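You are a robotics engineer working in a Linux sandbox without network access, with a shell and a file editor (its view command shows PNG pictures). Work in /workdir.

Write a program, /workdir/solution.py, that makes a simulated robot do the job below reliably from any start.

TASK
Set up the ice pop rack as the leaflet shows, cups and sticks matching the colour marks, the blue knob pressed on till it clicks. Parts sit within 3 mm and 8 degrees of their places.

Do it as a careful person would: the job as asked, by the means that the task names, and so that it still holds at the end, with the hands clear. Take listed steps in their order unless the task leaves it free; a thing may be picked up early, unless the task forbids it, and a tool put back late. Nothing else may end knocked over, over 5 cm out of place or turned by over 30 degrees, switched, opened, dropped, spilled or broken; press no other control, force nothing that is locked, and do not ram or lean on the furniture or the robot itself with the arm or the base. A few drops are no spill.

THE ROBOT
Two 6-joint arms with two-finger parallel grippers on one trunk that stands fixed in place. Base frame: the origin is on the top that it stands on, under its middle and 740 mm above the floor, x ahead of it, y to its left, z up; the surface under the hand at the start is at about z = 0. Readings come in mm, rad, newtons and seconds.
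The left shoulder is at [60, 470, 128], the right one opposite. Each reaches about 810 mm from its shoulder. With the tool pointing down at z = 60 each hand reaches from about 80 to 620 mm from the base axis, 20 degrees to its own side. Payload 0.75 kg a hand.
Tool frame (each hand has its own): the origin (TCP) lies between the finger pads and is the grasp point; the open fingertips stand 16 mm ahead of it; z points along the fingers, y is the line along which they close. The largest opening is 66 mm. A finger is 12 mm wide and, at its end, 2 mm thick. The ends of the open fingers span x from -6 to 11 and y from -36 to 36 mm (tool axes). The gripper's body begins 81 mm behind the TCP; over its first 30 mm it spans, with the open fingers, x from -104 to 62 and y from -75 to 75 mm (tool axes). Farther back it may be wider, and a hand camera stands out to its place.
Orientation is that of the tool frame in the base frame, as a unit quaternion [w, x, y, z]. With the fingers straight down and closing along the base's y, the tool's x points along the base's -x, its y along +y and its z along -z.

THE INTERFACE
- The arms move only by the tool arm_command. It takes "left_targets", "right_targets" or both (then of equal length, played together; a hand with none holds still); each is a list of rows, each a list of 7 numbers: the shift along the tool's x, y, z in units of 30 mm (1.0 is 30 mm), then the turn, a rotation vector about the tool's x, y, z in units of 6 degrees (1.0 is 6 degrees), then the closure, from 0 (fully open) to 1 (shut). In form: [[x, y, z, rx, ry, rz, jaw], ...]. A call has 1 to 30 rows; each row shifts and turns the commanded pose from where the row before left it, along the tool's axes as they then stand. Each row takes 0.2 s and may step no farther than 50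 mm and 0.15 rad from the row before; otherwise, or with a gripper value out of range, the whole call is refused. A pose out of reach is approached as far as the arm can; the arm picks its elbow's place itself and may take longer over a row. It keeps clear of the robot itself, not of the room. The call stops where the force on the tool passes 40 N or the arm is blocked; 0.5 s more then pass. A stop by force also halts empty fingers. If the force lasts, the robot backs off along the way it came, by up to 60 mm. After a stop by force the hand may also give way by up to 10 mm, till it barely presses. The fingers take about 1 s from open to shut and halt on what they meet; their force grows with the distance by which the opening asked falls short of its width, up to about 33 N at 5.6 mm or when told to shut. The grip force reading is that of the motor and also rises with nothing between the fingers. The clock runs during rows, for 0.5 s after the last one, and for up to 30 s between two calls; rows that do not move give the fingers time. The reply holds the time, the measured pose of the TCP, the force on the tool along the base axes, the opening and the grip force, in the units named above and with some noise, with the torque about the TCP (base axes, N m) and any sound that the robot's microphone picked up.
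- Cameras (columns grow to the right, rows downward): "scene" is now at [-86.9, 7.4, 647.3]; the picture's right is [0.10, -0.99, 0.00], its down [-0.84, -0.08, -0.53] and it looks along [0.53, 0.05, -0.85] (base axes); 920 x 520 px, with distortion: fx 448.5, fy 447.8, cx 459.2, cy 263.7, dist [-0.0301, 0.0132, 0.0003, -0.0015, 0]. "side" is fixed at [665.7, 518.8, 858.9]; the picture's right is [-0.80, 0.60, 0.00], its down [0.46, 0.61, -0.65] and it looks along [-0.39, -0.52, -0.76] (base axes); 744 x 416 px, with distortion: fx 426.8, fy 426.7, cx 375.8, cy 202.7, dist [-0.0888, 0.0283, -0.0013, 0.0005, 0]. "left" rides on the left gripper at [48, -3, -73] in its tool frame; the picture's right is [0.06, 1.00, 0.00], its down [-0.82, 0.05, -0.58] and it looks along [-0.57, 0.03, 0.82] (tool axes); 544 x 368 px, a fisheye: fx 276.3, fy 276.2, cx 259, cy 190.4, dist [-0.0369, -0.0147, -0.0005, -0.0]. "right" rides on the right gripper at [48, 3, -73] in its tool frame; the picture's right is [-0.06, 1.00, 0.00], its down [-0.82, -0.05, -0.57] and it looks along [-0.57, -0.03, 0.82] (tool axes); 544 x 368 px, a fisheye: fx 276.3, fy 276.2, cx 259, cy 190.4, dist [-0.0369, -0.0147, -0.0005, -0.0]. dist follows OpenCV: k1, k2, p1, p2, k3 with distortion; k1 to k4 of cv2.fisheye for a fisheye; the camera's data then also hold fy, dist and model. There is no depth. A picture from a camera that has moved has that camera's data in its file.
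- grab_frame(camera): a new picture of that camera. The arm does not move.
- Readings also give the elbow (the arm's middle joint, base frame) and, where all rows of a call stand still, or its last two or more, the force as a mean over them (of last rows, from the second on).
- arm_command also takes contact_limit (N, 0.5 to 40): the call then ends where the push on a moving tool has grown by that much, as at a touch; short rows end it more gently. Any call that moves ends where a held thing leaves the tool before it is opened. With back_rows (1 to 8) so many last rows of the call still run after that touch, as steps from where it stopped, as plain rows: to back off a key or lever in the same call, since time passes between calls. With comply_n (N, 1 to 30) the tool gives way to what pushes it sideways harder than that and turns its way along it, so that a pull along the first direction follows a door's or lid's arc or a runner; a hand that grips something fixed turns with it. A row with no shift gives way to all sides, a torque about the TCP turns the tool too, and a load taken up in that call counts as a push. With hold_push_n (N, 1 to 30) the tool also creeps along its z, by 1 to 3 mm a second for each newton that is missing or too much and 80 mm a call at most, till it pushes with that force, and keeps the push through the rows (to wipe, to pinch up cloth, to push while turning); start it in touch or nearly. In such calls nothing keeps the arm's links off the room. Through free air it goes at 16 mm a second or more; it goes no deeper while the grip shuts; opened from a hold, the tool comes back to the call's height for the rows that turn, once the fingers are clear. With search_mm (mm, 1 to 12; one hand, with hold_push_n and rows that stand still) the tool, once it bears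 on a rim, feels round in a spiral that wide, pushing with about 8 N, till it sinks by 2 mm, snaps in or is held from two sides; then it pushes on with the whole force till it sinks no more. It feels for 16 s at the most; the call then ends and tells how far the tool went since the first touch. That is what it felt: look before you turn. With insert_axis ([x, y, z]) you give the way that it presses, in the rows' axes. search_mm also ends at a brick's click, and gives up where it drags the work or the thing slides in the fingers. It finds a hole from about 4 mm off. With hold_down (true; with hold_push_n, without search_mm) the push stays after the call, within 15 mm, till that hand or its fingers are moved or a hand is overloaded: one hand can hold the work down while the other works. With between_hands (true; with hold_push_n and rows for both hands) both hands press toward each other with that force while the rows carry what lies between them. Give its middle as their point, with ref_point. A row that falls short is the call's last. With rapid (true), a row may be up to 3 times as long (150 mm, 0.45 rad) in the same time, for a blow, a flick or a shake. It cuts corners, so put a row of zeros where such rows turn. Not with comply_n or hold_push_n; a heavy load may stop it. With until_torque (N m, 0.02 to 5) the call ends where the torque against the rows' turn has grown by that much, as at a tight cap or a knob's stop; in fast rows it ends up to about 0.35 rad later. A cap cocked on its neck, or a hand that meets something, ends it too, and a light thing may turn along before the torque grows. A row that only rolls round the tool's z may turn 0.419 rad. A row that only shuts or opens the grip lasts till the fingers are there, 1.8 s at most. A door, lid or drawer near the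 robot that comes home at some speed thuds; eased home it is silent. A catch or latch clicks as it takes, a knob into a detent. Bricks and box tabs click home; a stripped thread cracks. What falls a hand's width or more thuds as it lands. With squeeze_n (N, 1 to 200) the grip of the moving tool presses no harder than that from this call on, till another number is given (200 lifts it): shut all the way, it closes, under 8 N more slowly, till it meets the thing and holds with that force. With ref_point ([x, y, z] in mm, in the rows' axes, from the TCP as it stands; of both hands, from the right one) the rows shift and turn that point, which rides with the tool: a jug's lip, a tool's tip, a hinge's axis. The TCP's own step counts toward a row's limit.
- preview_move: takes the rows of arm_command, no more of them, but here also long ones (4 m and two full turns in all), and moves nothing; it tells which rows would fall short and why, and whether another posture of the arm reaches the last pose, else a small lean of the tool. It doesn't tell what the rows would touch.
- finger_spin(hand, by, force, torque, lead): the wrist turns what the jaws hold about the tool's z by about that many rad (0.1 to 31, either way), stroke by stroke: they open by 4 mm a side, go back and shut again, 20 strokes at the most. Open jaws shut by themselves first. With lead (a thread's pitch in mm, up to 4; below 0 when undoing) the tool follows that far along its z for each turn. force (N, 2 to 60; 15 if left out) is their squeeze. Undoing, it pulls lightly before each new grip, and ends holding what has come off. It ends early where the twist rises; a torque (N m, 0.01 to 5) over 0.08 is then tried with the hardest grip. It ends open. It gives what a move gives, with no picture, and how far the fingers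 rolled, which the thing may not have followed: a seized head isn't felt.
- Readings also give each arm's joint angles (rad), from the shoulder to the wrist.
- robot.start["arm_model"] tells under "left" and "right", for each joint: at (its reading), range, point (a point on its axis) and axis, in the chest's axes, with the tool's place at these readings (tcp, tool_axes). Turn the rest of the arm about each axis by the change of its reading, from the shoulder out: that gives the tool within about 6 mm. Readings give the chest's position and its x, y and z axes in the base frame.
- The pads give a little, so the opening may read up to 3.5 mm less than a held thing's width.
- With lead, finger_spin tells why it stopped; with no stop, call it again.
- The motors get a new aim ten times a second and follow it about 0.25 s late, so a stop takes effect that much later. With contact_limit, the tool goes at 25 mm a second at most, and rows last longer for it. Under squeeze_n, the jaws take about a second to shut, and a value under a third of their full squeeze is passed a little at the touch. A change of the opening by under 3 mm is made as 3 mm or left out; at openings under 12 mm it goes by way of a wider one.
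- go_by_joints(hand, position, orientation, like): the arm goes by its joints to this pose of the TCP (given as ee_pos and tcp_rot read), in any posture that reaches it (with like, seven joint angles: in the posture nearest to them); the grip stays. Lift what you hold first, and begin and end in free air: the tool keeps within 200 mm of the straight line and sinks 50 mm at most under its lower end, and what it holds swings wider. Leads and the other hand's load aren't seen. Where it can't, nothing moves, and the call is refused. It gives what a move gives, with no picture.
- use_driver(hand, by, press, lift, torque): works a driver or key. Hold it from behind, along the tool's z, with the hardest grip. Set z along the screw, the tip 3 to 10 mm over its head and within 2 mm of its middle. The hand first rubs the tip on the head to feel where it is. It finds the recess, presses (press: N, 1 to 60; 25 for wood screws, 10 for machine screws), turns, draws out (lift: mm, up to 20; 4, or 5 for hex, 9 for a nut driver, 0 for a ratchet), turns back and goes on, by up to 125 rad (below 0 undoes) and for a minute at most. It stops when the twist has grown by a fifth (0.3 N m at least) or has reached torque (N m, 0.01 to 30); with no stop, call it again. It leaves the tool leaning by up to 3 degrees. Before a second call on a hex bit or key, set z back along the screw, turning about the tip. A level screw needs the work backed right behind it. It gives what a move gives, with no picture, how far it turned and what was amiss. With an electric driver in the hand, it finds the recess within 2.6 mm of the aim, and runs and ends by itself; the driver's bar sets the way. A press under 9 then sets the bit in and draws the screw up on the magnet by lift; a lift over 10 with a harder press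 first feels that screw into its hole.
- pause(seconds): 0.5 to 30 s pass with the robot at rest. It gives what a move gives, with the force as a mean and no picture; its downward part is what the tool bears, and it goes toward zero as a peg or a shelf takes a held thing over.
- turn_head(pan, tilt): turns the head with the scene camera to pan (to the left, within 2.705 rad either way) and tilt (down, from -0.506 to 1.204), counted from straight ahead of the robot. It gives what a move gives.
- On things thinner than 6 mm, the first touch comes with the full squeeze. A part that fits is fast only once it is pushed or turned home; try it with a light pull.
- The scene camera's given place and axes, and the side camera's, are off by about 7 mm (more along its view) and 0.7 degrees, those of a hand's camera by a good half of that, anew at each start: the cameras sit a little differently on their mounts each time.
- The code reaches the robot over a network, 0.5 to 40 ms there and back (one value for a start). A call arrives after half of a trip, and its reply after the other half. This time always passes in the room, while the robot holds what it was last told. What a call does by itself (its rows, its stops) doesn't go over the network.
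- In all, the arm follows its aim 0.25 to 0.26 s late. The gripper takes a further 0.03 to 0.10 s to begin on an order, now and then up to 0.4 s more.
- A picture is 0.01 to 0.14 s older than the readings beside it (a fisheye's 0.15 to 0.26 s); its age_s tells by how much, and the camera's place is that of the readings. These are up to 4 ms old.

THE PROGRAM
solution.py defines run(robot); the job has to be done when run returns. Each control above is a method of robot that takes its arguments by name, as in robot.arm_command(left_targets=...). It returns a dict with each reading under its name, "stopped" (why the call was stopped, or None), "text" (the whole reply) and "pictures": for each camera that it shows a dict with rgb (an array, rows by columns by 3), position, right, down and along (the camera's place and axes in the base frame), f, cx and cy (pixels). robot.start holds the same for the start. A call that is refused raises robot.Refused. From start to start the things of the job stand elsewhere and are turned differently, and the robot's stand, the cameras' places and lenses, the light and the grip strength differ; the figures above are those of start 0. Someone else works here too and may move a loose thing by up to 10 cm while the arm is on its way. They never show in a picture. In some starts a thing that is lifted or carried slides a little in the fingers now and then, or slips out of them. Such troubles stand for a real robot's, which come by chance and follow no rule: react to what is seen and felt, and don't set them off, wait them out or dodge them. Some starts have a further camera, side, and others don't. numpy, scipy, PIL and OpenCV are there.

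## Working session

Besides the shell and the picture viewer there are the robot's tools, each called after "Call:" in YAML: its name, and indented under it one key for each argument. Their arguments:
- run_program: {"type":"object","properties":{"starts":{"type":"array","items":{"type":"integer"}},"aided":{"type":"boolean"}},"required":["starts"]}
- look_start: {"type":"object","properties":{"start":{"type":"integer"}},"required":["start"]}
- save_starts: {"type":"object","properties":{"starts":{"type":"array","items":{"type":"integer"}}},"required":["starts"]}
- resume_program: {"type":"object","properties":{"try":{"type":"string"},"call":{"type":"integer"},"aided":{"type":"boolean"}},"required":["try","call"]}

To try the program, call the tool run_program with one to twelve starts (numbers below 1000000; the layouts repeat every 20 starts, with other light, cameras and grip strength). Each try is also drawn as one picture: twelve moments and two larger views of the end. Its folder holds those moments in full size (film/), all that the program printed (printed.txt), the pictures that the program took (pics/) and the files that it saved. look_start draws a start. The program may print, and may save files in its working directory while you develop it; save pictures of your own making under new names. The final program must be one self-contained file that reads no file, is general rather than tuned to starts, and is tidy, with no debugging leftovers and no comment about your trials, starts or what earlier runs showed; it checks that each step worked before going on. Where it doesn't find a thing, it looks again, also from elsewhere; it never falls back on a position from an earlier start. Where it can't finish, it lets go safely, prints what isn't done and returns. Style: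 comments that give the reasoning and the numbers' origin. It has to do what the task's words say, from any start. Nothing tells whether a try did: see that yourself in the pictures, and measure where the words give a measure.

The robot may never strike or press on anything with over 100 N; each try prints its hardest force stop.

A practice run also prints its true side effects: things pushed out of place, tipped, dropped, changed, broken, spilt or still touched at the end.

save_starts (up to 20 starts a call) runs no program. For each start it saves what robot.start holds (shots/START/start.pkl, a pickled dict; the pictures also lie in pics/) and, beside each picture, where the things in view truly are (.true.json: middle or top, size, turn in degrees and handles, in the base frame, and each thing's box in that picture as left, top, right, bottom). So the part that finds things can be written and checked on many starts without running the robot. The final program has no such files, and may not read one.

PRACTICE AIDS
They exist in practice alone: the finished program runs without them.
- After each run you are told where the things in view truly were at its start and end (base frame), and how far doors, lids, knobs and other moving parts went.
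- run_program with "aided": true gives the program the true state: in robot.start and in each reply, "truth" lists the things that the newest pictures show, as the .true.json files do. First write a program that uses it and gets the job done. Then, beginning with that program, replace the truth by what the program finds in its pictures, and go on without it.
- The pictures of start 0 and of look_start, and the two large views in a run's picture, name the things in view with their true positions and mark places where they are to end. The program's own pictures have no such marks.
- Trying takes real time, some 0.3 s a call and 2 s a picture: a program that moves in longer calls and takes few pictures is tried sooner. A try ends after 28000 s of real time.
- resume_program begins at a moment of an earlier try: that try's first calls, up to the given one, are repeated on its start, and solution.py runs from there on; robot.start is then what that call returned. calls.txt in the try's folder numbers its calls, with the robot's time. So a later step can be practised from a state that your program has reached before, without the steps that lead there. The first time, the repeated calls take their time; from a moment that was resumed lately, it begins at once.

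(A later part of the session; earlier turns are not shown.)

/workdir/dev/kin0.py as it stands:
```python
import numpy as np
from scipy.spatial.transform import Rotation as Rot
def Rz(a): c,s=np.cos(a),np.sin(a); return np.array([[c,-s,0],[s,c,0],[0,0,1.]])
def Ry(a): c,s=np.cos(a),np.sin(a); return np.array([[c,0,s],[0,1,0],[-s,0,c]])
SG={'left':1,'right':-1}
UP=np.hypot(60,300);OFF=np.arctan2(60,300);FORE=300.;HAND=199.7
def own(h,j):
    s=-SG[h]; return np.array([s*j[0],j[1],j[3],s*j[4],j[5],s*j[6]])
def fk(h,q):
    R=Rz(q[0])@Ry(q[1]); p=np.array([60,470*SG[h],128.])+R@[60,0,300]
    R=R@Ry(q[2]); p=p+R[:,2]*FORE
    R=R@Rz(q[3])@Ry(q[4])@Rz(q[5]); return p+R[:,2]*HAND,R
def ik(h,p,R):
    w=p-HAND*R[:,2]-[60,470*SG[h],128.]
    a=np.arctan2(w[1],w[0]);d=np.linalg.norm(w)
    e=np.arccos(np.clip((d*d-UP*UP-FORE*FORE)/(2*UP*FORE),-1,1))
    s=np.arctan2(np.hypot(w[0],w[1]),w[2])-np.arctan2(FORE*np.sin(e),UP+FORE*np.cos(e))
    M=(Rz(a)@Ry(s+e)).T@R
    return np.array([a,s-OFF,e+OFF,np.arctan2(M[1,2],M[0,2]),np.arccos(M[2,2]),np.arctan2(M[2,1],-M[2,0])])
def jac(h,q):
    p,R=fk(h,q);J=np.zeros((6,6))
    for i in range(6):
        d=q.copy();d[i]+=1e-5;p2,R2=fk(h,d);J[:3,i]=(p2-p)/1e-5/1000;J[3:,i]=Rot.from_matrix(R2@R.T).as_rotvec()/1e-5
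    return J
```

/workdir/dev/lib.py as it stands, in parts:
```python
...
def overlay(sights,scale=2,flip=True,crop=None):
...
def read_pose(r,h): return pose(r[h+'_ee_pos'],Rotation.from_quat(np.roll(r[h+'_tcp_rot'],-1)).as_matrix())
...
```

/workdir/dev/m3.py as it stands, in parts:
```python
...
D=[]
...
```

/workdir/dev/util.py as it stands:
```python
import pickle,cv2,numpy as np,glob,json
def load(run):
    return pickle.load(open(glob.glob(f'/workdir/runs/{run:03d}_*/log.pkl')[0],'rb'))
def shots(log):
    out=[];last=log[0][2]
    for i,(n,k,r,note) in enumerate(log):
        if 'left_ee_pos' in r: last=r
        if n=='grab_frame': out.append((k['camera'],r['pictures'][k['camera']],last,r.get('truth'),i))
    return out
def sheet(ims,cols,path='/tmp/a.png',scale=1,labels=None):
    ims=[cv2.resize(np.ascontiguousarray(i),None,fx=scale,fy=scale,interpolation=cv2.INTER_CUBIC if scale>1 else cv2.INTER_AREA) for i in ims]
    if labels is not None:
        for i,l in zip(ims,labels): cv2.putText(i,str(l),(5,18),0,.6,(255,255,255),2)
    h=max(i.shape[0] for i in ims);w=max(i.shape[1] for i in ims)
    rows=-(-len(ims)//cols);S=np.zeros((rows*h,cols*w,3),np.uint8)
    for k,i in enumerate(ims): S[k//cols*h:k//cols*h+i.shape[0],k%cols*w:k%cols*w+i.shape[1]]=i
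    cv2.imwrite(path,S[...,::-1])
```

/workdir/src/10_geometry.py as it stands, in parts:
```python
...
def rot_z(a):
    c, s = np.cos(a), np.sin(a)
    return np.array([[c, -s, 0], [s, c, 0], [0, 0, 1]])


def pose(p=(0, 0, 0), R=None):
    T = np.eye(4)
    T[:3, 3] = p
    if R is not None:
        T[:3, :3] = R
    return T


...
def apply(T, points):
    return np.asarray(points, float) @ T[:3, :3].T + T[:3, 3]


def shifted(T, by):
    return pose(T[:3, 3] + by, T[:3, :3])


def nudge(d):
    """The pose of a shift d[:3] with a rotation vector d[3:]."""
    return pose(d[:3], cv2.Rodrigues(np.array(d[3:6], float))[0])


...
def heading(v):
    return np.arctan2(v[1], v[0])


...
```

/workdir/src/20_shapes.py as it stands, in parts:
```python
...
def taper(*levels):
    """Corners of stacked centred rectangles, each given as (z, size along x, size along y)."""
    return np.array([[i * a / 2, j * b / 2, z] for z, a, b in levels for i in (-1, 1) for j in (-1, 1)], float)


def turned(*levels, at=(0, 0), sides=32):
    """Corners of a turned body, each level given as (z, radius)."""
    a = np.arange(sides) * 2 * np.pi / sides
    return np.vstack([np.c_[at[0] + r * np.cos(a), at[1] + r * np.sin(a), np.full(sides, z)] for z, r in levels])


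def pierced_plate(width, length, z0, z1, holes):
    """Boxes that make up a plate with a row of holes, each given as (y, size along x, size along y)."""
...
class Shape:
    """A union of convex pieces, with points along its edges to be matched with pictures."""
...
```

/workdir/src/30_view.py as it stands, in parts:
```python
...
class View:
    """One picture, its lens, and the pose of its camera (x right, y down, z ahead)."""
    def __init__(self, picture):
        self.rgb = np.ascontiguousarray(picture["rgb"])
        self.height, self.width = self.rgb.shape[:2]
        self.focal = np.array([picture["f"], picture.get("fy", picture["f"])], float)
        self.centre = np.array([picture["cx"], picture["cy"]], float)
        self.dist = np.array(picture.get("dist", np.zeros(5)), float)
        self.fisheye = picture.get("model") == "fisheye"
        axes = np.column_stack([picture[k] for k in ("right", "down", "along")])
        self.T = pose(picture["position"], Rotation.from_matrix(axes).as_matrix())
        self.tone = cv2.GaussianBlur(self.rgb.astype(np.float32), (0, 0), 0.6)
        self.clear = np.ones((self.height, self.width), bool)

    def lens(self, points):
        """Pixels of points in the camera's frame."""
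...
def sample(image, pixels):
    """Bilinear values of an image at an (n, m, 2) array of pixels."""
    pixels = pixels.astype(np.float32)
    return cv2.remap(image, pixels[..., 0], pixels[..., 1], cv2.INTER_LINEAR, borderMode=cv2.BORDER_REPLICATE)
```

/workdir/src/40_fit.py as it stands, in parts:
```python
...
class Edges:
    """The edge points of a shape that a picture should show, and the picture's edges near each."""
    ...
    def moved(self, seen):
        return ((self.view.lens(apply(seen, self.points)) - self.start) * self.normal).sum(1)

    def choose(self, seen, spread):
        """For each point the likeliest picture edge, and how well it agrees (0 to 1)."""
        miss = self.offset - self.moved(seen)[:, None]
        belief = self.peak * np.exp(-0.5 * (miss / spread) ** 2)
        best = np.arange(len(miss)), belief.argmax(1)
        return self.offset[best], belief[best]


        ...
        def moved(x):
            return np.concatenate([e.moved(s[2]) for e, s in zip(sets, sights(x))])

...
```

```bash
cd /workdir
cat > src/25_parts.py <<'EOF'
def finger(side, pad=0.0):
    """One finger in the tool's frame with the jaws shut. The fingers toe in: their tips meet first."""
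    return np.array([(x, side * y, z) for z, xs, ys in ((15.4 + pad, (-1.1 - pad, 8.9 + pad), (-pad, 1.4 + pad)),
                                                        (-40.0, (-21.2 - pad, 19.5 + pad), (5.5 - pad, 26.7 + pad)))
                     for x in xs for y in ys])


def finger_root(side):
    return np.array([(x, side * y, z) for z, xs, ys in ((-38, (-22, 21), (4.5, 28)), (-50, (-27, 33), (5, 33)),
                                                        (-72, (-30, 35), (7, 40))) for x in xs for y in ys])


FINGERS = {s: Shape([finger(s)], 3) for s in (-1, 1)}
FINGER_COVERS = {s: Shape([finger(s, 0.7), finger_root(s)], 50) for s in (-1, 1)}


EOF
python3 - <<'EOF'
s=open('/workdir/src/30_view.py').read()
s=s.replace('''        self.clear = np.ones((self.height, self.width), bool)
''','''        v, u = np.indices((self.height, self.width))
        # A fisheye's picture is black from 285 pixels off its centre on.
        self.clear = np.hypot(u - self.centre[0], v - self.centre[1]) < (278 if self.fisheye else np.inf)
''')
open('/workdir/src/30_view.py','w').write(s)
EOF
cd dev; cat > geo.py <<'EOF'
from lib import *
from scipy.spatial import cKDTree
MOUNT0={h:pose([47.8,-s*2.85,-73.3],Rotation.from_euler('xyz',[-35.05,0,90-s*3.45],degrees=True).as_matrix()) for h,s in (('left',1),('right',-1))}
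MN={(3,'left'):[1.65,1.68,.63,-.08,.28,-.22],(3,'right'):[6.59,1.96,.82,.06,.06,0],(4,'left'):[1.46,-.33,-4.57,-.13,-.11,.12],(4,'right'):[2.05,-2.37,3.66,-.05,-.09,.08]}
def mount(run,h): return MOUNT0[h]@nudge(np.array(MN[run,h])*[1,1,1,DEG,DEG,DEG])
def fcov(M,w): return [(FINGER_COVERS[s],inv(M)@pose([0,s*w/2,0])) for s in (-1,1)]
def calibrate(build,g,gs,obs,reaches,names,quiet=False):
    """obs: dicts view, T (object in camera; updated), covers, sig, paint"""
    g=np.array(g,float);g0=g.copy();n=len(g);gs=np.array(gs,float)
    for reach in reaches:
        sh=build(g);D=[]
        for e in np.eye(n):
            s2=build(g+1e-2*e);d,i=cKDTree(s2.points).query(sh.points);D.append(np.where(d[:,None]<.05,s2.points[i]-sh.points,0)/1e-2)
        H=np.diag(gs**-2);b=(g0-g)/gs**2;shares=[]
        for o in obs:
            v=o['view'];T0=o['T']
            x,_,s=fit(lambda d:[(v,sh,T0@nudge(d),o['covers'],o.get('paint'))],np.zeros(6),[4,4,4,.04,.04,.04],(reach,));T=o['T']=T0@nudge(x);shares.append(s[0]);o['share']=s[0]
            e=Edges(v,sh,T,o['covers'],reach,o.get('paint'));goal,bel=e.choose(T,max(reach/3,.8))
            A=np.column_stack([((v.lens(apply(T,e.points+1e-2*d[e.index]))-e.start)*e.normal).sum(1)/1e-2 for d in D]+[e.moved(T@nudge(d))/1e-4 for d in 1e-4*np.eye(6)])
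            W=bel*e.worth*4;M=(A.T*W)@A;M[n:,n:]+=np.diag(np.array([30,30,30,.3,.3,.3])**-2);m=(A.T*W)@goal
            K=M[:n,n:]@np.linalg.inv(M[n:,n:]);H=H+M[:n,:n]-K@M[n:,:n];b+=m[:n]-K@m[n:]
        g=g+np.linalg.solve(H,b)
    print(' '.join(f'{a}={b:.2f}({c:.2f})' for a,b,c in zip(names,g,np.sqrt(np.diag(np.linalg.inv(H))))));print(np.array(shares))
    return g
def coarse(v,sh,T,covers,turn,shift,n=3000,paint=None,seed=0):
    """random search around T by oriented gradient"""
    rng=np.random.default_rng(seed)
    e=Edges(v,sh,T,covers,2);k=rng.permutation(len(e.points))[:150]
    if len(k)<10: return T
    t=cv2.GaussianBlur(v.tone,(0,0),1.5);gx=cv2.Sobel(t,-1,1,0)/8;gy=cv2.Sobel(t,-1,0,1)/8
    G=rng.normal(size=(n,6))*[shift,shift,shift,turn,turn,turn]
    P=apply(T,e.points[k]);c=np.array([0,0,80.])
    Q=np.einsum('nij,kj->nki',Rotation.from_rotvec(G[:,3:]).as_matrix(),P-c)+c+G[:,None,:3]
    U=v.lens(Q);m=norm(sample(gx,U)*e.normal[k][None,:,:1]+sample(gy,U)*e.normal[k][None,:,1:],axis=2)
    sc=(m/(m+4))@e.worth[k];best=None
    for i in np.argsort(-sc)[:6]:
        T0=pose(c+G[i,:3])@nudge(np.r_[0,0,0,G[i,3:]])@pose(-c)@T
        x,_,s=fit(lambda d:[(v,sh,nudge(d)@T0,covers,paint)],np.zeros(6),[5,5,5,.04,.04,.04],(10,6,3))
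        if best is None or s[0]>best[0]: best=(s[0],nudge(x)@T0)
    return best[1]
EOF
cat > m4.py <<'EOF'
from geo import *
S=shots(load(3))
gn='y1 y2 y3 py sa sb ha hb ca cb W L t'.split()
def guide(g):
    y1,y2,y3,py,sa,sb,ha,hb,ca,cb,W,L,t=g
    return Shape(pierced_plate(W,L,-t,0,[(s*y,sa,sb) for y in (y1,y2,y3) for s in (-1,1)]+[(py,ha,hb),(-py,ha,hb),(0,ca,cb)]),3)
g=[32,70,108,134,12,4,9,9,9,9,56,292,8]
obs=[]
for i in (1,2,3,4,5,11,12,14,15,16,17,22,23,24,25,30,31,33):
    h,pic,r,_,_=S[i];v=View(pic);M=mount(3,h);C=read_pose(r,h)@M
    T=inv(C)@pose([237,-54,22],rot_z(-8*DEG));cv=fcov(M,66)
    obs.append(dict(view=v,T=coarse(v,guide(g),T,cv,.03,3),covers=cv,i=i))
g=calibrate(guide,g,[2]*10+[.5,.01,.5],obs,[4,3,3,3],gn)
obs=[o for o in obs if o['share']>.55]
g=calibrate(guide,g,[2]*10+[.5,.01,.5],obs,[3,3,3],gn)
rn='y1 y2 y3 py sa sb W L t H BW BL bt pr pc pe tip tr mw mh mt wy wt ww'.split()
def rack(g):
    y1,y2,y3,py,sa,sb,W,L,t,H,BW,BL,bt,pr,pc,pe,tip,tr,mw,mh,mt,wy,wt,ww=g
    ys=[s*y for y in (y1,y2,y3) for s in (-1,1)]
    return Shape(pierced_plate(W,L,-t,0,[(y,sa,sb) for y in ys])+[box(-BW/2,BW/2,-BL/2,BL/2,-H,-H+bt)]+[box(-ww/2,ww/2,s*wy,s*(wy-wt),-H+bt,-t) for s in (-1,1)]
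      +[turned((0,pr),(hh-tip,pr),(hh,tr),at=(0,y)) for y,hh in ((0,pc),(py,pe),(-py,pe))]+[box(-W/2-mt,-W/2,y-mw/2,y+mw/2,-mh,0) for y in ys],3)
r=[32,70,108,134,46,26.3,68.6,290,4,77,76,344,3,3.7,33,29,7,1.7,29,13.2,.8,143,4,68]
obs=[]
for i in list(range(1,14))+[15,17,18,19]+list(range(21,36)):
    h,pic,rr,_,_=S[i];v=View(pic);M=mount(3,h);C=read_pose(rr,h)@M
    T=inv(C)@pose([377,-53,77]);cv=fcov(M,66)
    obs.append(dict(view=v,T=coarse(v,rack(r),T,cv,.03,3),covers=cv,i=i,h=h,r=rr))
sg=np.full(len(r),2.);r[2]=g[2];sg[2]=.01;sg[rn.index('mt')]=.3
r=calibrate(rack,r,sg,obs,[6,6,5,4,4,3,3,3],rn)
pickle.dump([(o['i'],o['h'],o['T'],o['share'],o['r']) for o in obs],open('/tmp/rackobs.pkl','wb'))
sheet([overlay([(o['view'],rack(r),o['T'],o['covers'],None)],1.7,crop=(0,0,544,260)) for o in obs if o['i'] in (2,8,9,23)],2)
EOF
time python3 m4.py
```

```text
y1=31.87(0.05) y2=69.68(0.07) y3=107.67(0.08) py=133.73(0.10) sa=12.24(0.09) sb=4.36(0.05) ha=8.98(0.16) hb=9.14(0.16) ca=8.97(0.15) cb=8.96(0.15) W=56.12(0.06) L=292.00(0.01) t=7.67(0.11)
[0.79 0.86 0.91 0.94 0.95 0.93 0.85 0.93 0.94 0.92 0.91 0.8  0.94 0.94 0.87 0.93 0.94 0.9 ]
y1=31.87(0.05) y2=69.69(0.07) y3=107.69(0.08) py=133.72(0.10) sa=12.24(0.09) sb=4.36(0.05) ha=8.98(0.16) hb=9.15(0.16) ca=8.97(0.15) cb=8.96(0.15) W=56.13(0.06) L=292.00(0.01) t=7.67(0.11)
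[0.79 0.86 0.91 0.94 0.95 0.93 0.85 0.93 0.94 0.92 0.91 0.81 0.94 0.94 0.87 0.93 0.93 0.9 ]
y1=31.89(0.02) y2=69.82(0.02) y3=107.69(0.01) py=133.96(0.06) sa=46.17(0.03) sb=25.88(0.02) W=68.85(0.04) L=290.55(0.09) t=4.39(0.03) H=76.16(0.11) BW=79.46(0.08) BL=339.72(0.21) bt=2.39(0.08) pr=3.91(0.03) pc=31.48(0.14) pe=27.18(0.13) tip=6.07(0.37) tr=2.15(0.05) mw=28.04(0.06) mh=14.13(0.05) mt=0.25(0.02) wy=141.89(0.10) wt=0.21(0.10) ww=65.50(0.13)
[0.71 0.68 0.65 0.71 0.72 0.7  0.7  0.71 0.7  0.68 0.7  0.74 0.75 0.72 0.78 0.82 0.8  0.65 0.68 0.64 0.63 0.67 0.65 0.69 0.74 0.7  0.72 0.71 0.69 0.75 0.58 0.76]
real	1m5.003s
user	1m56.437s
sys	0m2.566s
```

View /tmp/a.png

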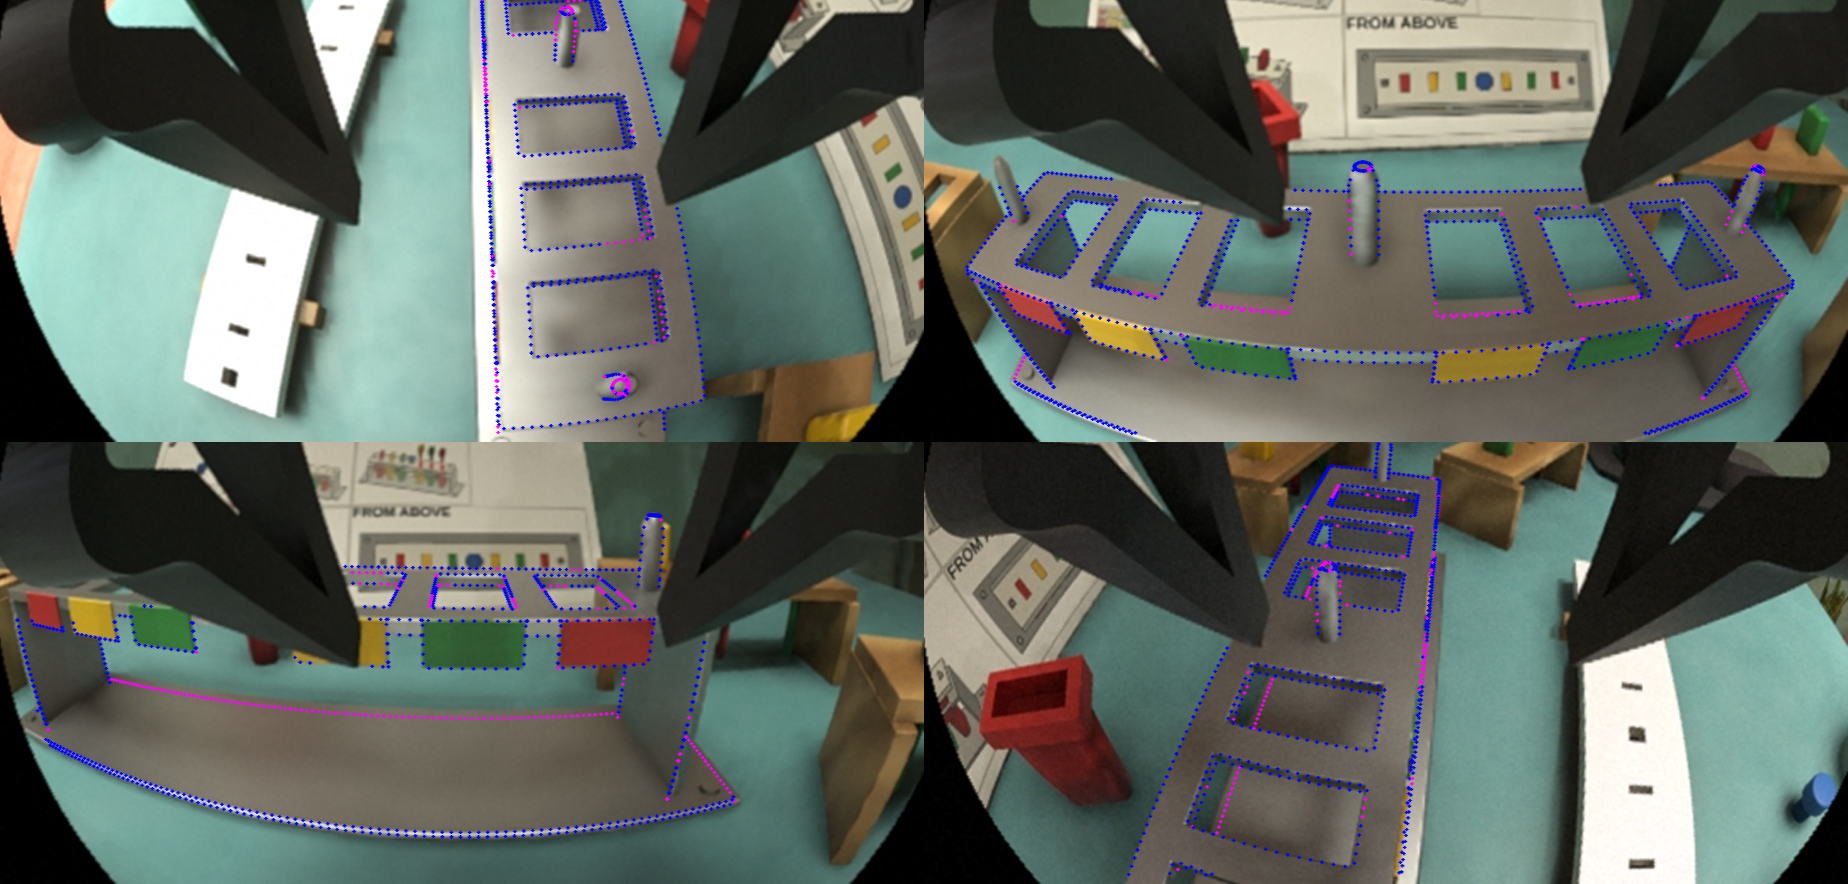

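```bash
cd /workdir/dev; export OMP_NUM_THREADS=1 OPENBLAS_NUM_THREADS=1; sed -i '1i import os; os.environ["OPENBLAS_NUM_THREADS"]="1"' lib.py; python3 - <<'EOF'
s=open('m4.py').read()
a=s.index("g=[32,70");b=s.index("rn='y1")
s=s[:a]+"g=[32,70,108]\n"+s[b:]
s=s.replace("r=[32,70,108,134,46,26.3,68.6,290,4,77,76,344,3,3.7,33,29,7,1.7,29,13.2,.8,143,4,68]","r=[32,70,108,134,46.2,26,69,291.5,4.3,84,96,344,3,4,32,28,7,2,28,14,.3,146,4,67]")
s=s.replace("pose([377,-53,77])","pose([377,-53,80])").replace("[6,6,5,4,4,3,3,3]","[10,10,8,6,5,4,3,3]").replace("sg[rn.index('mt')]=.3","sg[rn.index('mt')]=.3;sg[9:12]=6")
open('m4.py','w').write(s)
EOF
time python3 m4.py; cat > m5.py <<'EOF'
from geo import *
import kin0
O=pickle.load(open('/tmp/rackobs.pkl','rb'))
for i,h,T,share,r in O:
    M=mount(3,h);A=read_pose(r,h);Tr=pose([377,-53,80]);B=Tr@inv(T)@inv(M)
    rv=Rotation.from_matrix(B[:3,:3]@A[:3,:3].T).as_rotvec()
    print(i,h[0],'%.2f'%share,'dp',B[:3,3]-A[:3,3],'drot',np.degrees(rv),'tool',np.degrees(A[:3,:3].T@rv),'q',kin0.own(h,r[h+'_joint angles']))
EOF
python3 m5.py
```

```text
y1=31.94(0.02) y2=69.95(0.02) y3=108.00(0.01) py=134.00(0.06) sa=45.77(0.03) sb=25.95(0.02) W=68.27(0.04) L=291.39(0.09) t=4.43(0.03) H=74.97(0.13) BW=88.92(0.06) BL=338.48(0.20) bt=2.03(0.07) pr=3.91(0.03) pc=31.69(0.11) pe=27.66(0.13) tip=4.76(0.32) tr=2.31(0.05) mw=28.11(0.07) mh=14.32(0.06) mt=0.67(0.02) wy=142.09(0.11) wt=0.11(0.11) ww=66.99(0.11)
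[0.79 0.79 0.78 0.79 0.79 0.75 0.75 0.69 0.51 0.75 0.72 0.78 0.8  0.59 0.75 0.82 0.82 0.73 0.76 0.72 0.69 0.72 0.69 0.73 0.7  0.75 0.78 0.8  0.75 0.72 0.74 0.79]
1 r 0.79 dp [-2.59 -7.61  9.08] drot [-0.98  1.67  1.94] tool [-1.67  0.99 -1.93] q [ 0.78  0.07  1.57  0.    1.5  -0.79]
2 r 0.79 dp [-0.26 -7.58  6.63] drot [-0.61  1.88  1.99] tool [-1.88  0.62 -1.98] q [ 0.86  0.3   1.41  0.    1.43 -0.71]
3 r 0.78 dp [ 0.08 -7.21  5.75] drot [-0.52  1.16  2.13] tool [-1.83  0.5  -1.61] q [ 0.87  0.32  1.42  0.24  1.14 -0.78]
4 r 0.79 dp [-2.3  -7.08  8.28] drot [-1.2   0.13  1.8 ] tool [-1.13  1.21 -1.41] q [ 0.9   0.4   1.39  0.46  0.92 -0.88]
5 r 0.79 dp [-1.1  -5.36  5.92] drot [0.11 0.65 2.4 ] tool [-1.88 -0.07 -1.62] q [ 0.72  0.17  1.74  0.57  0.91 -1.12]
6 r 0.75 dp [ 0.46 -7.86  5.85] drot [-1.25  1.74  1.63] tool [-0.77  2.11 -1.49] q [ 0.92  0.22  1.59 -0.04  1.06  0.15]
7 r 0.75 dp [ 0.13 -7.72  7.03] drot [-1.17  2.07  1.84] tool [ 1.14  2.08 -1.85] q [ 0.91  0.39  1.3  -0.    1.44  0.9 ]
8 r 0.69 dp [ 1.2  -9.42  4.98] drot [-2.11  0.47  0.73] tool [ 1.48  0.46 -1.68] q [ 1.13  0.39  1.46 -0.52  1.14  1.31]
9 r 0.51 dp [ 12.34  -4.6  -12.39] drot [-1.4  -3.93  1.09] tool [ 0.27 -3.95 -1.69] q [ 1.29  0.22  1.97 -0.96  0.98  1.87]
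10 r 0.75 dp [ 0.32 -8.31  6.63] drot [-0.93  2.07  1.98] tool [ 2.11  0.84 -1.98] q [ 0.88  0.34  1.37 -0.    1.44  1.66]
11 r 0.72 dp [-0.42 -9.68  7.92] drot [1.12 2.6  1.99] tool [ 2.56  1.09 -2.05] q [0.82 0.27 1.51 0.   1.38 2.39]
12 r 0.78 dp [-0.88 -7.94  5.65] drot [-0.68  1.06  2.14] tool [ 1.72 -0.68 -1.66] q [0.84 0.27 1.51 0.25 1.11 2.33]
13 r 0.80 dp [ 0.07 -7.09  6.76] drot [-0.89  1.87  1.96] tool [ 0.94  1.83 -1.97] q [0.83 0.28 1.36 0.   1.53 0.84]
15 r 0.59 dp [ 16.2   -8.88 -15.83] drot [-3.78  0.51 -1.17] tool [3.77 0.55 1.19] q [ 1.07  0.2   1.88 -0.    1.08  1.07]
17 r 0.75 dp [ 0.31 -8.16  9.37] drot [-1.15  2.27  1.79] tool [-2.21  1.18 -1.86] q [ 1.12  0.22  1.58 -0.01  1.36 -0.45]
18 r 0.82 dp [ 1.09 -9.22  5.31] drot [0.38 2.92 2.37] tool [-1.59 -2.46 -2.38] q [ 0.87  0.22  1.49  0.    1.44 -1.57]
19 r 0.82 dp [-1.91 -7.78  6.81] drot [-0.7   1.83  1.78] tool [-0.7  -1.83 -1.78] q [ 0.87  0.22  1.51  0.    1.41 -2.27]
21 l 0.73 dp [-5.8  -4.32 10.33] drot [-1.66  1.54  2.24] tool [ 1.54 -1.64 -2.25] q [-0.91  0.27  1.29 -0.    1.57  0.65]
22 l 0.76 dp [-4.92 -3.88  8.55] drot [-1.79  1.82  1.96] tool [ 1.82 -1.78 -1.97] q [-0.96  0.55  1.02 -0.    1.57  0.6 ]
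23 l 0.72 dp [-3.08 -3.9  10.04] drot [-1.92  2.29  2.27] tool [ 1.46 -1.94 -2.86] q [-0.95  0.53  1.15 -0.21  1.21  0.67]
24 l 0.69 dp [-1.94 -3.2  10.09] drot [-2.35  2.1   1.96] tool [ 0.62 -2.35 -2.8 ] q [-0.98  0.62  1.02 -0.38  1.01  0.71]
25 l 0.72 dp [-1.04 -3.75 10.64] drot [-2.39  1.82  2.53] tool [ 0.12 -2.44 -3.07] q [-0.83  0.3   1.55 -0.51  0.91  0.98]
26 l 0.69 dp [-3.96 -3.21  8.7 ] drot [-1.97  2.5   2.23] tool [ 2.45  0.39 -2.99] q [-1.01  0.42  1.29  0.07  1.17 -0.24]
27 l 0.73 dp [-3.77 -3.41  8.59] drot [-1.75  2.23  1.9 ] tool [ 1.77  2.22 -1.9 ] q [-0.99  0.64  0.91 -0.    1.6  -0.98]
28 l 0.70 dp [-4.85 -1.46  4.62] drot [-2.03  1.13  1.89] tool [ 0.85  1.2  -2.62] q [-1.19  0.59  1.13  0.51  1.28 -1.3 ]
29 l 0.75 dp [-3.51 -2.12  8.62] drot [-1.97  2.27  1.67] tool [-0.19  2.99 -1.68] q [-0.99  0.63  0.88  0.    1.62 -1.77]
30 l 0.78 dp [-4.31 -2.82  8.22] drot [-1.96  2.22  2.3 ] tool [-2.25  2.02 -2.22] q [-0.96  0.56  1.06 -0.    1.55 -2.52]
31 l 0.80 dp [-2.81 -2.93 10.06] drot [-1.8   2.5   2.29] tool [-1.65  1.84 -2.94] q [-0.95  0.53  1.15 -0.21  1.21 -2.47]
32 l 0.75 dp [-4.01 -3.34  8.71] drot [-1.71  1.96  1.88] tool [ 1.71  1.98 -1.86] q [-0.95  0.55  0.96  0.    1.65 -0.95]
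33 l 0.72 dp [-4.1  -1.86 15.99] drot [-2.04  6.13  1.69] tool [ 2.07  6.15 -1.56] q [-1.18  0.49  1.4   0.01  1.28 -1.18]
34 l 0.74 dp [-4.39 -4.19  8.67] drot [-1.86  2.07  2.04] tool [ 1.72 -2.2  -2.03] q [-0.99  0.48  1.08  0.    1.58  0.76]
35 l 0.79 dp [-6.01 -4.03  8.13] drot [-1.87  2.13  2.07] tool [-1.86 -2.13 -2.08] q [-0.99  0.48  1.11  0.    1.55  2.15]
real	0m44.350s
user	0m43.026s
sys	0m1.504s
```

```bash
cd /workdir/dev; cat > m6.py <<'EOF'
from geo import *
import kin0
S=shots(load(3))
ys=[-108,-70,-32,32,70,108]
def rack(g):
    H,BW,BL,bt,wy,wt,ww,pc,pe,tip,tr=g
    return Shape(pierced_plate(68.2,291.6,-4.2,0,[(y,45.9,26) for y in ys])+[box(-BW/2,BW/2,-BL/2,BL/2,-H,-H+bt)]+[box(-ww/2,ww/2,s*wy,s*(wy-wt),-H+bt,-4.2) for s in (-1,1)]
      +[turned((0,4),(hh-tip,4),(hh,tr),at=(0,y)) for y,hh in ((0,pc),(134,pe),(-134,pe))]+[box(-34.7,-34.1,y-14,y+14,-14.2,0) for y in ys],3)
g=[75,90,340,3,146,4,68,32,28,6,2]
G=Shape(pierced_plate(56,292,-8,0,[(y,12.3,4.4) for y in ys]+[(y,9,9) for y in (-134,0,134)]),3)
O=[o for o in pickle.load(open('/tmp/rackobs.pkl','rb')) if o[0] not in (9,15,33)]
def model(h,r,x):
    q=kin0.ik(h,read_pose(r,h)[:3,3],read_pose(r,h)[:3,:3])
    w=(read_pose(r,h)[:3,3]-[60,470*kin0.SG[h],0]);rad=np.hypot(w[0],w[1])/500
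    p,R=kin0.fk(h,q+x[:6]+np.r_[0,x[6]*rad,x[7]*np.sin(q[1]+q[2]),0,0,0]);return pose(p,R)@nudge(x[8:14])
def solve(obs,sig):
    def res(x,full=False):
        Tr=pose(x[:3],rot_z(x[3]));Tg=pose([237+x[4],-54+x[5],22],rot_z(-8*DEG+x[6]));out=[]
        for kind,i,h,T,r in obs:
            k=7+14*(h=='right');A=model(h,r,x[k:k+14]);B=(Tr if kind=='r' else Tg)@inv(T)@inv(mount(3,h))
            out.append(np.r_[B[:3,3]-A[:3,3],np.degrees(Rotation.from_matrix(B[:3,:3]@A[:3,:3].T).as_rotvec())])
        out=np.array(out)
        return out if full else np.r_[(out/[.7,.7,.7,.25,.25,.25]).ravel(),x[4:7]/[.3,.3,.005],x[7:]/np.r_[sig,sig]]
    s=least_squares(res,np.r_[377,-53,74,np.zeros(32)],loss='soft_l1');return s.x,res(s.x,True)
obs=[('r',i,h,T,r) for i,h,T,_,r in O]
sig=np.array([.03]*6+[.02,.02]+[1,1,1,.03,.03,.03])
x,R=solve(obs,sig)
Tr=pose(x[:3],rot_z(x[3]));cal=[];obs=[]
for i in range(1,36):
    h,pic,r,_,_=S[i];v=View(pic);M=mount(3,h);k=7+14*(h=='right');C=model(h,r,x[k:k+14])@M;cv=fcov(M,66)
    if i in (1,2,3,4,5,11,12,14,15,16,17,22,23,24,25,30,31,33):
        obs.append(('g',i,h,coarse(v,G,inv(C)@pose([237,-54,22],rot_z(-8*DEG)),cv,.015,3),r))
    if i not in (14,16,20): cal.append(dict(view=v,T=coarse(v,rack(g),inv(C)@Tr,cv,.01,2,1000),covers=cv,i=i,h=h,r=r))
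g=calibrate(rack,g,[2]*11,cal,[4,3,3],'H BW BL bt wy wt ww pc pe tip tr'.split())
obs+=[('r',o['i'],o['h'],o['T'],o['r']) for o in cal]
pickle.dump(obs,open('/workdir/dev/obs3.pkl','wb'))
for name,sig in [('joints',[.03]*6+[1e-5]*8),('joints+sag',[.03]*8+[1e-5]*6),('joints+tool',[.03]*6+[1e-5]*2+[2,2,2,.03,.03,.03]),('all',[.03]*8+[2,2,2,.03,.03,.03])]:
    x,R=solve(obs,np.array(sig));u=np.array([57.3]*8+[1]*3+[57.3]*3)
    print(name,x[:3],x[3]*57.3,1.5*np.median(abs(R),0));print('  ',x[7:21]*u);print('  ',x[21:]*u)
for o,r in zip(obs,R):
    if o[0]=='r' and o[1]<20: print(o[:3],r)
EOF
python3 m6.py
```

```text
H=73.80(0.11) BW=88.50(0.05) BL=338.21(0.16) bt=2.98(0.09) wy=145.77(0.09) wt=3.82(0.10) ww=66.81(0.11) pc=31.79(0.11) pe=27.60(0.12) tip=4.86(0.28) tr=2.26(0.04)
[0.79 0.78 0.78 0.81 0.78 0.76 0.75 0.72 0.71 0.75 0.74 0.77 0.81 0.76 0.76 0.83 0.82 0.73 0.75 0.7  0.69 0.73 0.7  0.73 0.71 0.76 0.78 0.79 0.75 0.75 0.73 0.79]
joints [378.24 -51.51  74.12] -0.4476271134255085 [0.83 0.48 0.69 0.17 0.46 0.08]
   [ 0.52 -0.51  0.4  -2.32 -0.47 -0.95  0.    0.   -0.   -0.    0.   -0.   -0.   -0.  ]
   [-0.71  0.02 -0.22  0.55  1.72 -2.26 -0.   -0.   -0.    0.    0.    0.    0.   -0.  ]
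joints+sag [378.25 -51.36  74.27] -0.42893453346170685 [0.85 0.49 0.72 0.2  0.47 0.08]
   [ 0.53 -1.24  0.36 -2.32 -0.48 -0.96  0.67  0.08 -0.   -0.    0.   -0.   -0.   -0.  ]
   [-0.7   0.07  0.11  0.54  1.76 -2.25 -0.03 -0.4  -0.    0.    0.    0.    0.   -0.  ]
joints+tool [378.34 -51.44  74.07] -0.4714217770226347 [0.66 0.49 0.75 0.21 0.38 0.09]
   [ 0.57 -0.53  0.38 -2.39 -0.39 -0.44  0.    0.   -0.34 -0.12  0.44 -0.08 -0.13 -0.44]
   [-0.73 -0.05 -0.08  0.58  1.61 -1.13  0.   -0.   -0.77  0.31 -0.08  0.09  0.11 -1.13]
all [378.36 -51.31  74.17] -0.4444030810458046 [0.66 0.52 0.71 0.23 0.38 0.09]
   [ 0.57 -1.36  0.48 -2.39 -0.4  -0.44  0.75 -0.07 -0.36 -0.11  0.59 -0.09 -0.13 -0.44]
   [-0.72 -0.18  0.36  0.57  1.64 -1.14  0.15 -0.51 -0.78  0.34  0.03  0.08  0.12 -1.14]
('r', 1, 'right') [-0.66 -0.83  1.27 -0.16  0.09  0.02]
('r', 2, 'right') [ 1.15 -0.27 -0.45  0.22  0.39  0.06]
('r', 3, 'right') [ 1.33 -0.3  -0.43  0.3   0.5   0.02]
('r', 4, 'right') [ 0.42 -0.49  0.27  0.31  0.23  0.16]
('r', 5, 'right') [-0.54 -0.36  0.24  0.01  0.04 -0.07]
('r', 6, 'right') [ 0.22 -0.29 -0.09  0.2   0.28 -0.03]
('r', 7, 'right') [-0.16  0.1   0.03 -0.21  0.16 -0.05]
('r', 8, 'right') [-0.35  0.34 -0.4   0.06 -0.05  0.  ]
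('r', 9, 'right') [ 0.44  0.57 -0.32  0.08  0.37  0.08]
('r', 10, 'right') [ 0.08  0.31 -0.25 -0.28  0.18  0.02]
('r', 11, 'right') [-1.45 -0.34 -0.15  0.95 -0.7   0.11]
('r', 12, 'right') [ 0.09  0.3  -0.02 -0.19  0.34 -0.04]
('r', 13, 'right') [ 0.02  0.69 -0.08 -0.29 -0.09 -0.01]
('r', 15, 'right') [ 0.45  0.07 -0.05  0.    0.2  -0.01]
('r', 17, 'right') [ 0.2  -0.45  0.46  0.04  0.23 -0.04]
('r', 18, 'right') [-1.07  0.45  0.5  -0.32  0.02 -0.09]
('r', 19, 'right') [ 0.43  0.35  0.35 -0.09  0.61 -0.09]
```

```bash
cd /workdir
cd dev; cat > m7.py <<'EOF'
from geo import *
import kin0
S=shots(load(4))
def paint(v,c):
    r,g,b=np.moveaxis(v.tone+8,2,0)
    m={'red':np.log(r/np.maximum(g,b))/.6,'blue':np.log(b/g)/.3,'green':np.log(g/np.maximum(r,b))/.4}[c]
    return np.clip(m,0,1).astype(np.float32)
def cup(g):
    ft,a1,b1,z2,a2,b2,a3,b3,ia,ib,A,B,Hh=g
    return Shape(pierced_plate(A,B,-ft,0,[(0,ia,ib)])+[taper((-ft,a1,b1),(-z2,a2,b2),(-Hh,a3,b3))],2)
def stick(g):
    hh,bv,bw,bt,tl,tw,A,B,Hh=g
    return Shape([taper((0,A-2*bv,B-2*bv),(-bv,A,B),(-hh+bv,A,B),(-hh,A-2*bv,B-2*bv)),taper((-hh,bw,bt),(-Hh+tl,bw,bt),(-Hh,tw,bt))],1.5)
def knob(g):
    ch,sr,R,Hh=g
    return Shape([turned((0,R),(-ch,R)),turned((-ch,sr),(-Hh,sr))],1.5)
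def make(idx,sh,holder,i0,c,zt):
    obs=[];r0=S[i0][2];held=inv(read_pose(r0,holder))@pose([*r0[holder+'_ee_pos'][:2],zt],rot_z(heading(read_pose(r0,holder)[:3,1])))
    for i in idx:
        h,pic,r,_,_=S[i];v=View(pic);M=mount(4,h);C=read_pose(r,h)@M;cv=fcov(M,r[h+'_width']);P=paint(v,c)
        T=inv(C)@read_pose(r if i>=i0 else r0,holder)@held
        n,lab,st,ce=cv2.connectedComponentsWithStats((P>.6).astype(np.uint8))
        U=v.lens(apply(T,sh.corners));mid=(U.min(0)+U.max(0))/2
        k=min(range(1,n),key=lambda k:norm(ce[k]-mid)+1e3*(st[k,4]<150))
        d=st[k,:2]+st[k,2:4]/2-mid;T=shifted(T,np.r_[d/276*norm(T[:3,3]),0])
        best=None
        for s in range(12):
            d0=np.random.default_rng(s).normal(size=6)*[1,1,1,.05,.05,.05];T0=pose(T[:3,3]*(1+.02*(s-6)),T[:3,:3])@nudge(d0)
            x,_,q=fit(lambda d:[(v,sh,T0@nudge(d),cv,P)],np.zeros(6),[4,4,4,.06,.06,.06],(14,8,4))
            if best is None or q[0]>best[0]: best=(q[0],T0@nudge(x))
        obs.append(dict(view=v,T=best[1],covers=cv,paint=P,i=i))
    return obs
ims=[]
def show(obs,sh,idx):
    for o in obs:
        if o['i'] in idx:
            c=o['view'].lens(apply(o['T'],sh.middle));x=np.clip(c[0]-75,0,394);y=np.clip(c[1]-75,0,218)
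            ims.append(overlay([(o['view'],sh,o['T'],o['covers'],o['paint'])],2.5,crop=(x,y,x+150,y+150)))
g=[12,44,24,45,43,22,38,15,40,20,52,32,74]
obs=make([25,26,27,29,30,31,32,33,35,36,37],cup(g),'left',27,'red',74)
g=calibrate(cup,g,[2,2,2,5,2,2,3,3,2,2,.05,.3,.1],obs,[6,6,4,4,3,3],'ft a1 b1 z2 a2 b2 a3 b3 ia ib A B H'.split());show(obs,cup(g),[26,29,31,33,36])
g=[28,1.5,10,2.5,5,4,24,12,84]
obs=make([43,44,45,46,47,48,49,50,51],stick(g),'right',41,'green',90)
g=calibrate(stick,g,[1,.5,1,1,2,2,.1,.3,.1],obs,[6,4,4,3,3],'hh bv bw bt tl tw A B H'.split());show(obs,stick(g),[43,44,47,49,50])
g=[13,8.5,13,26]
obs=make([12,13,14,16,18,19,21,22],knob(g),'right',14,'blue',26)
g=calibrate(knob,g,[2,1,.1,.1],obs,[6,4,4,3,3],'ch sr R H'.split());show(obs,knob(g),[13,16,18,19,22])
sheet(ims,5)
EOF
python3 m7.py
```

```text
ft=12.33(0.10) a1=41.98(0.34) b1=23.24(0.51) z2=44.70(4.00) a2=39.49(0.43) b2=19.86(0.53) a3=36.52(0.30) b3=16.95(0.35) ia=39.47(0.08) ib=18.97(0.07) A=52.04(0.05) B=31.56(0.08) H=73.92(0.10)
[0.76 0.69 0.64 0.55 0.59 0.61 0.69 0.54 0.11 0.47 0.58]
hh=27.59(0.26) bv=1.30(0.21) bw=10.82(0.09) bt=3.50(0.14) tl=6.40(0.62) tw=4.71(0.60) A=23.98(0.09) B=11.47(0.19) H=84.01(0.10)
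[0.32 0.41 0.73 0.73 0.76 0.71 0.59 0.63 0.23]
ch=11.28(0.15) sr=8.37(0.09) R=13.10(0.09) H=25.95(0.10)
[0.75 0.67 0.56 0.42 0.72 0.6  0.56 0.53]
```

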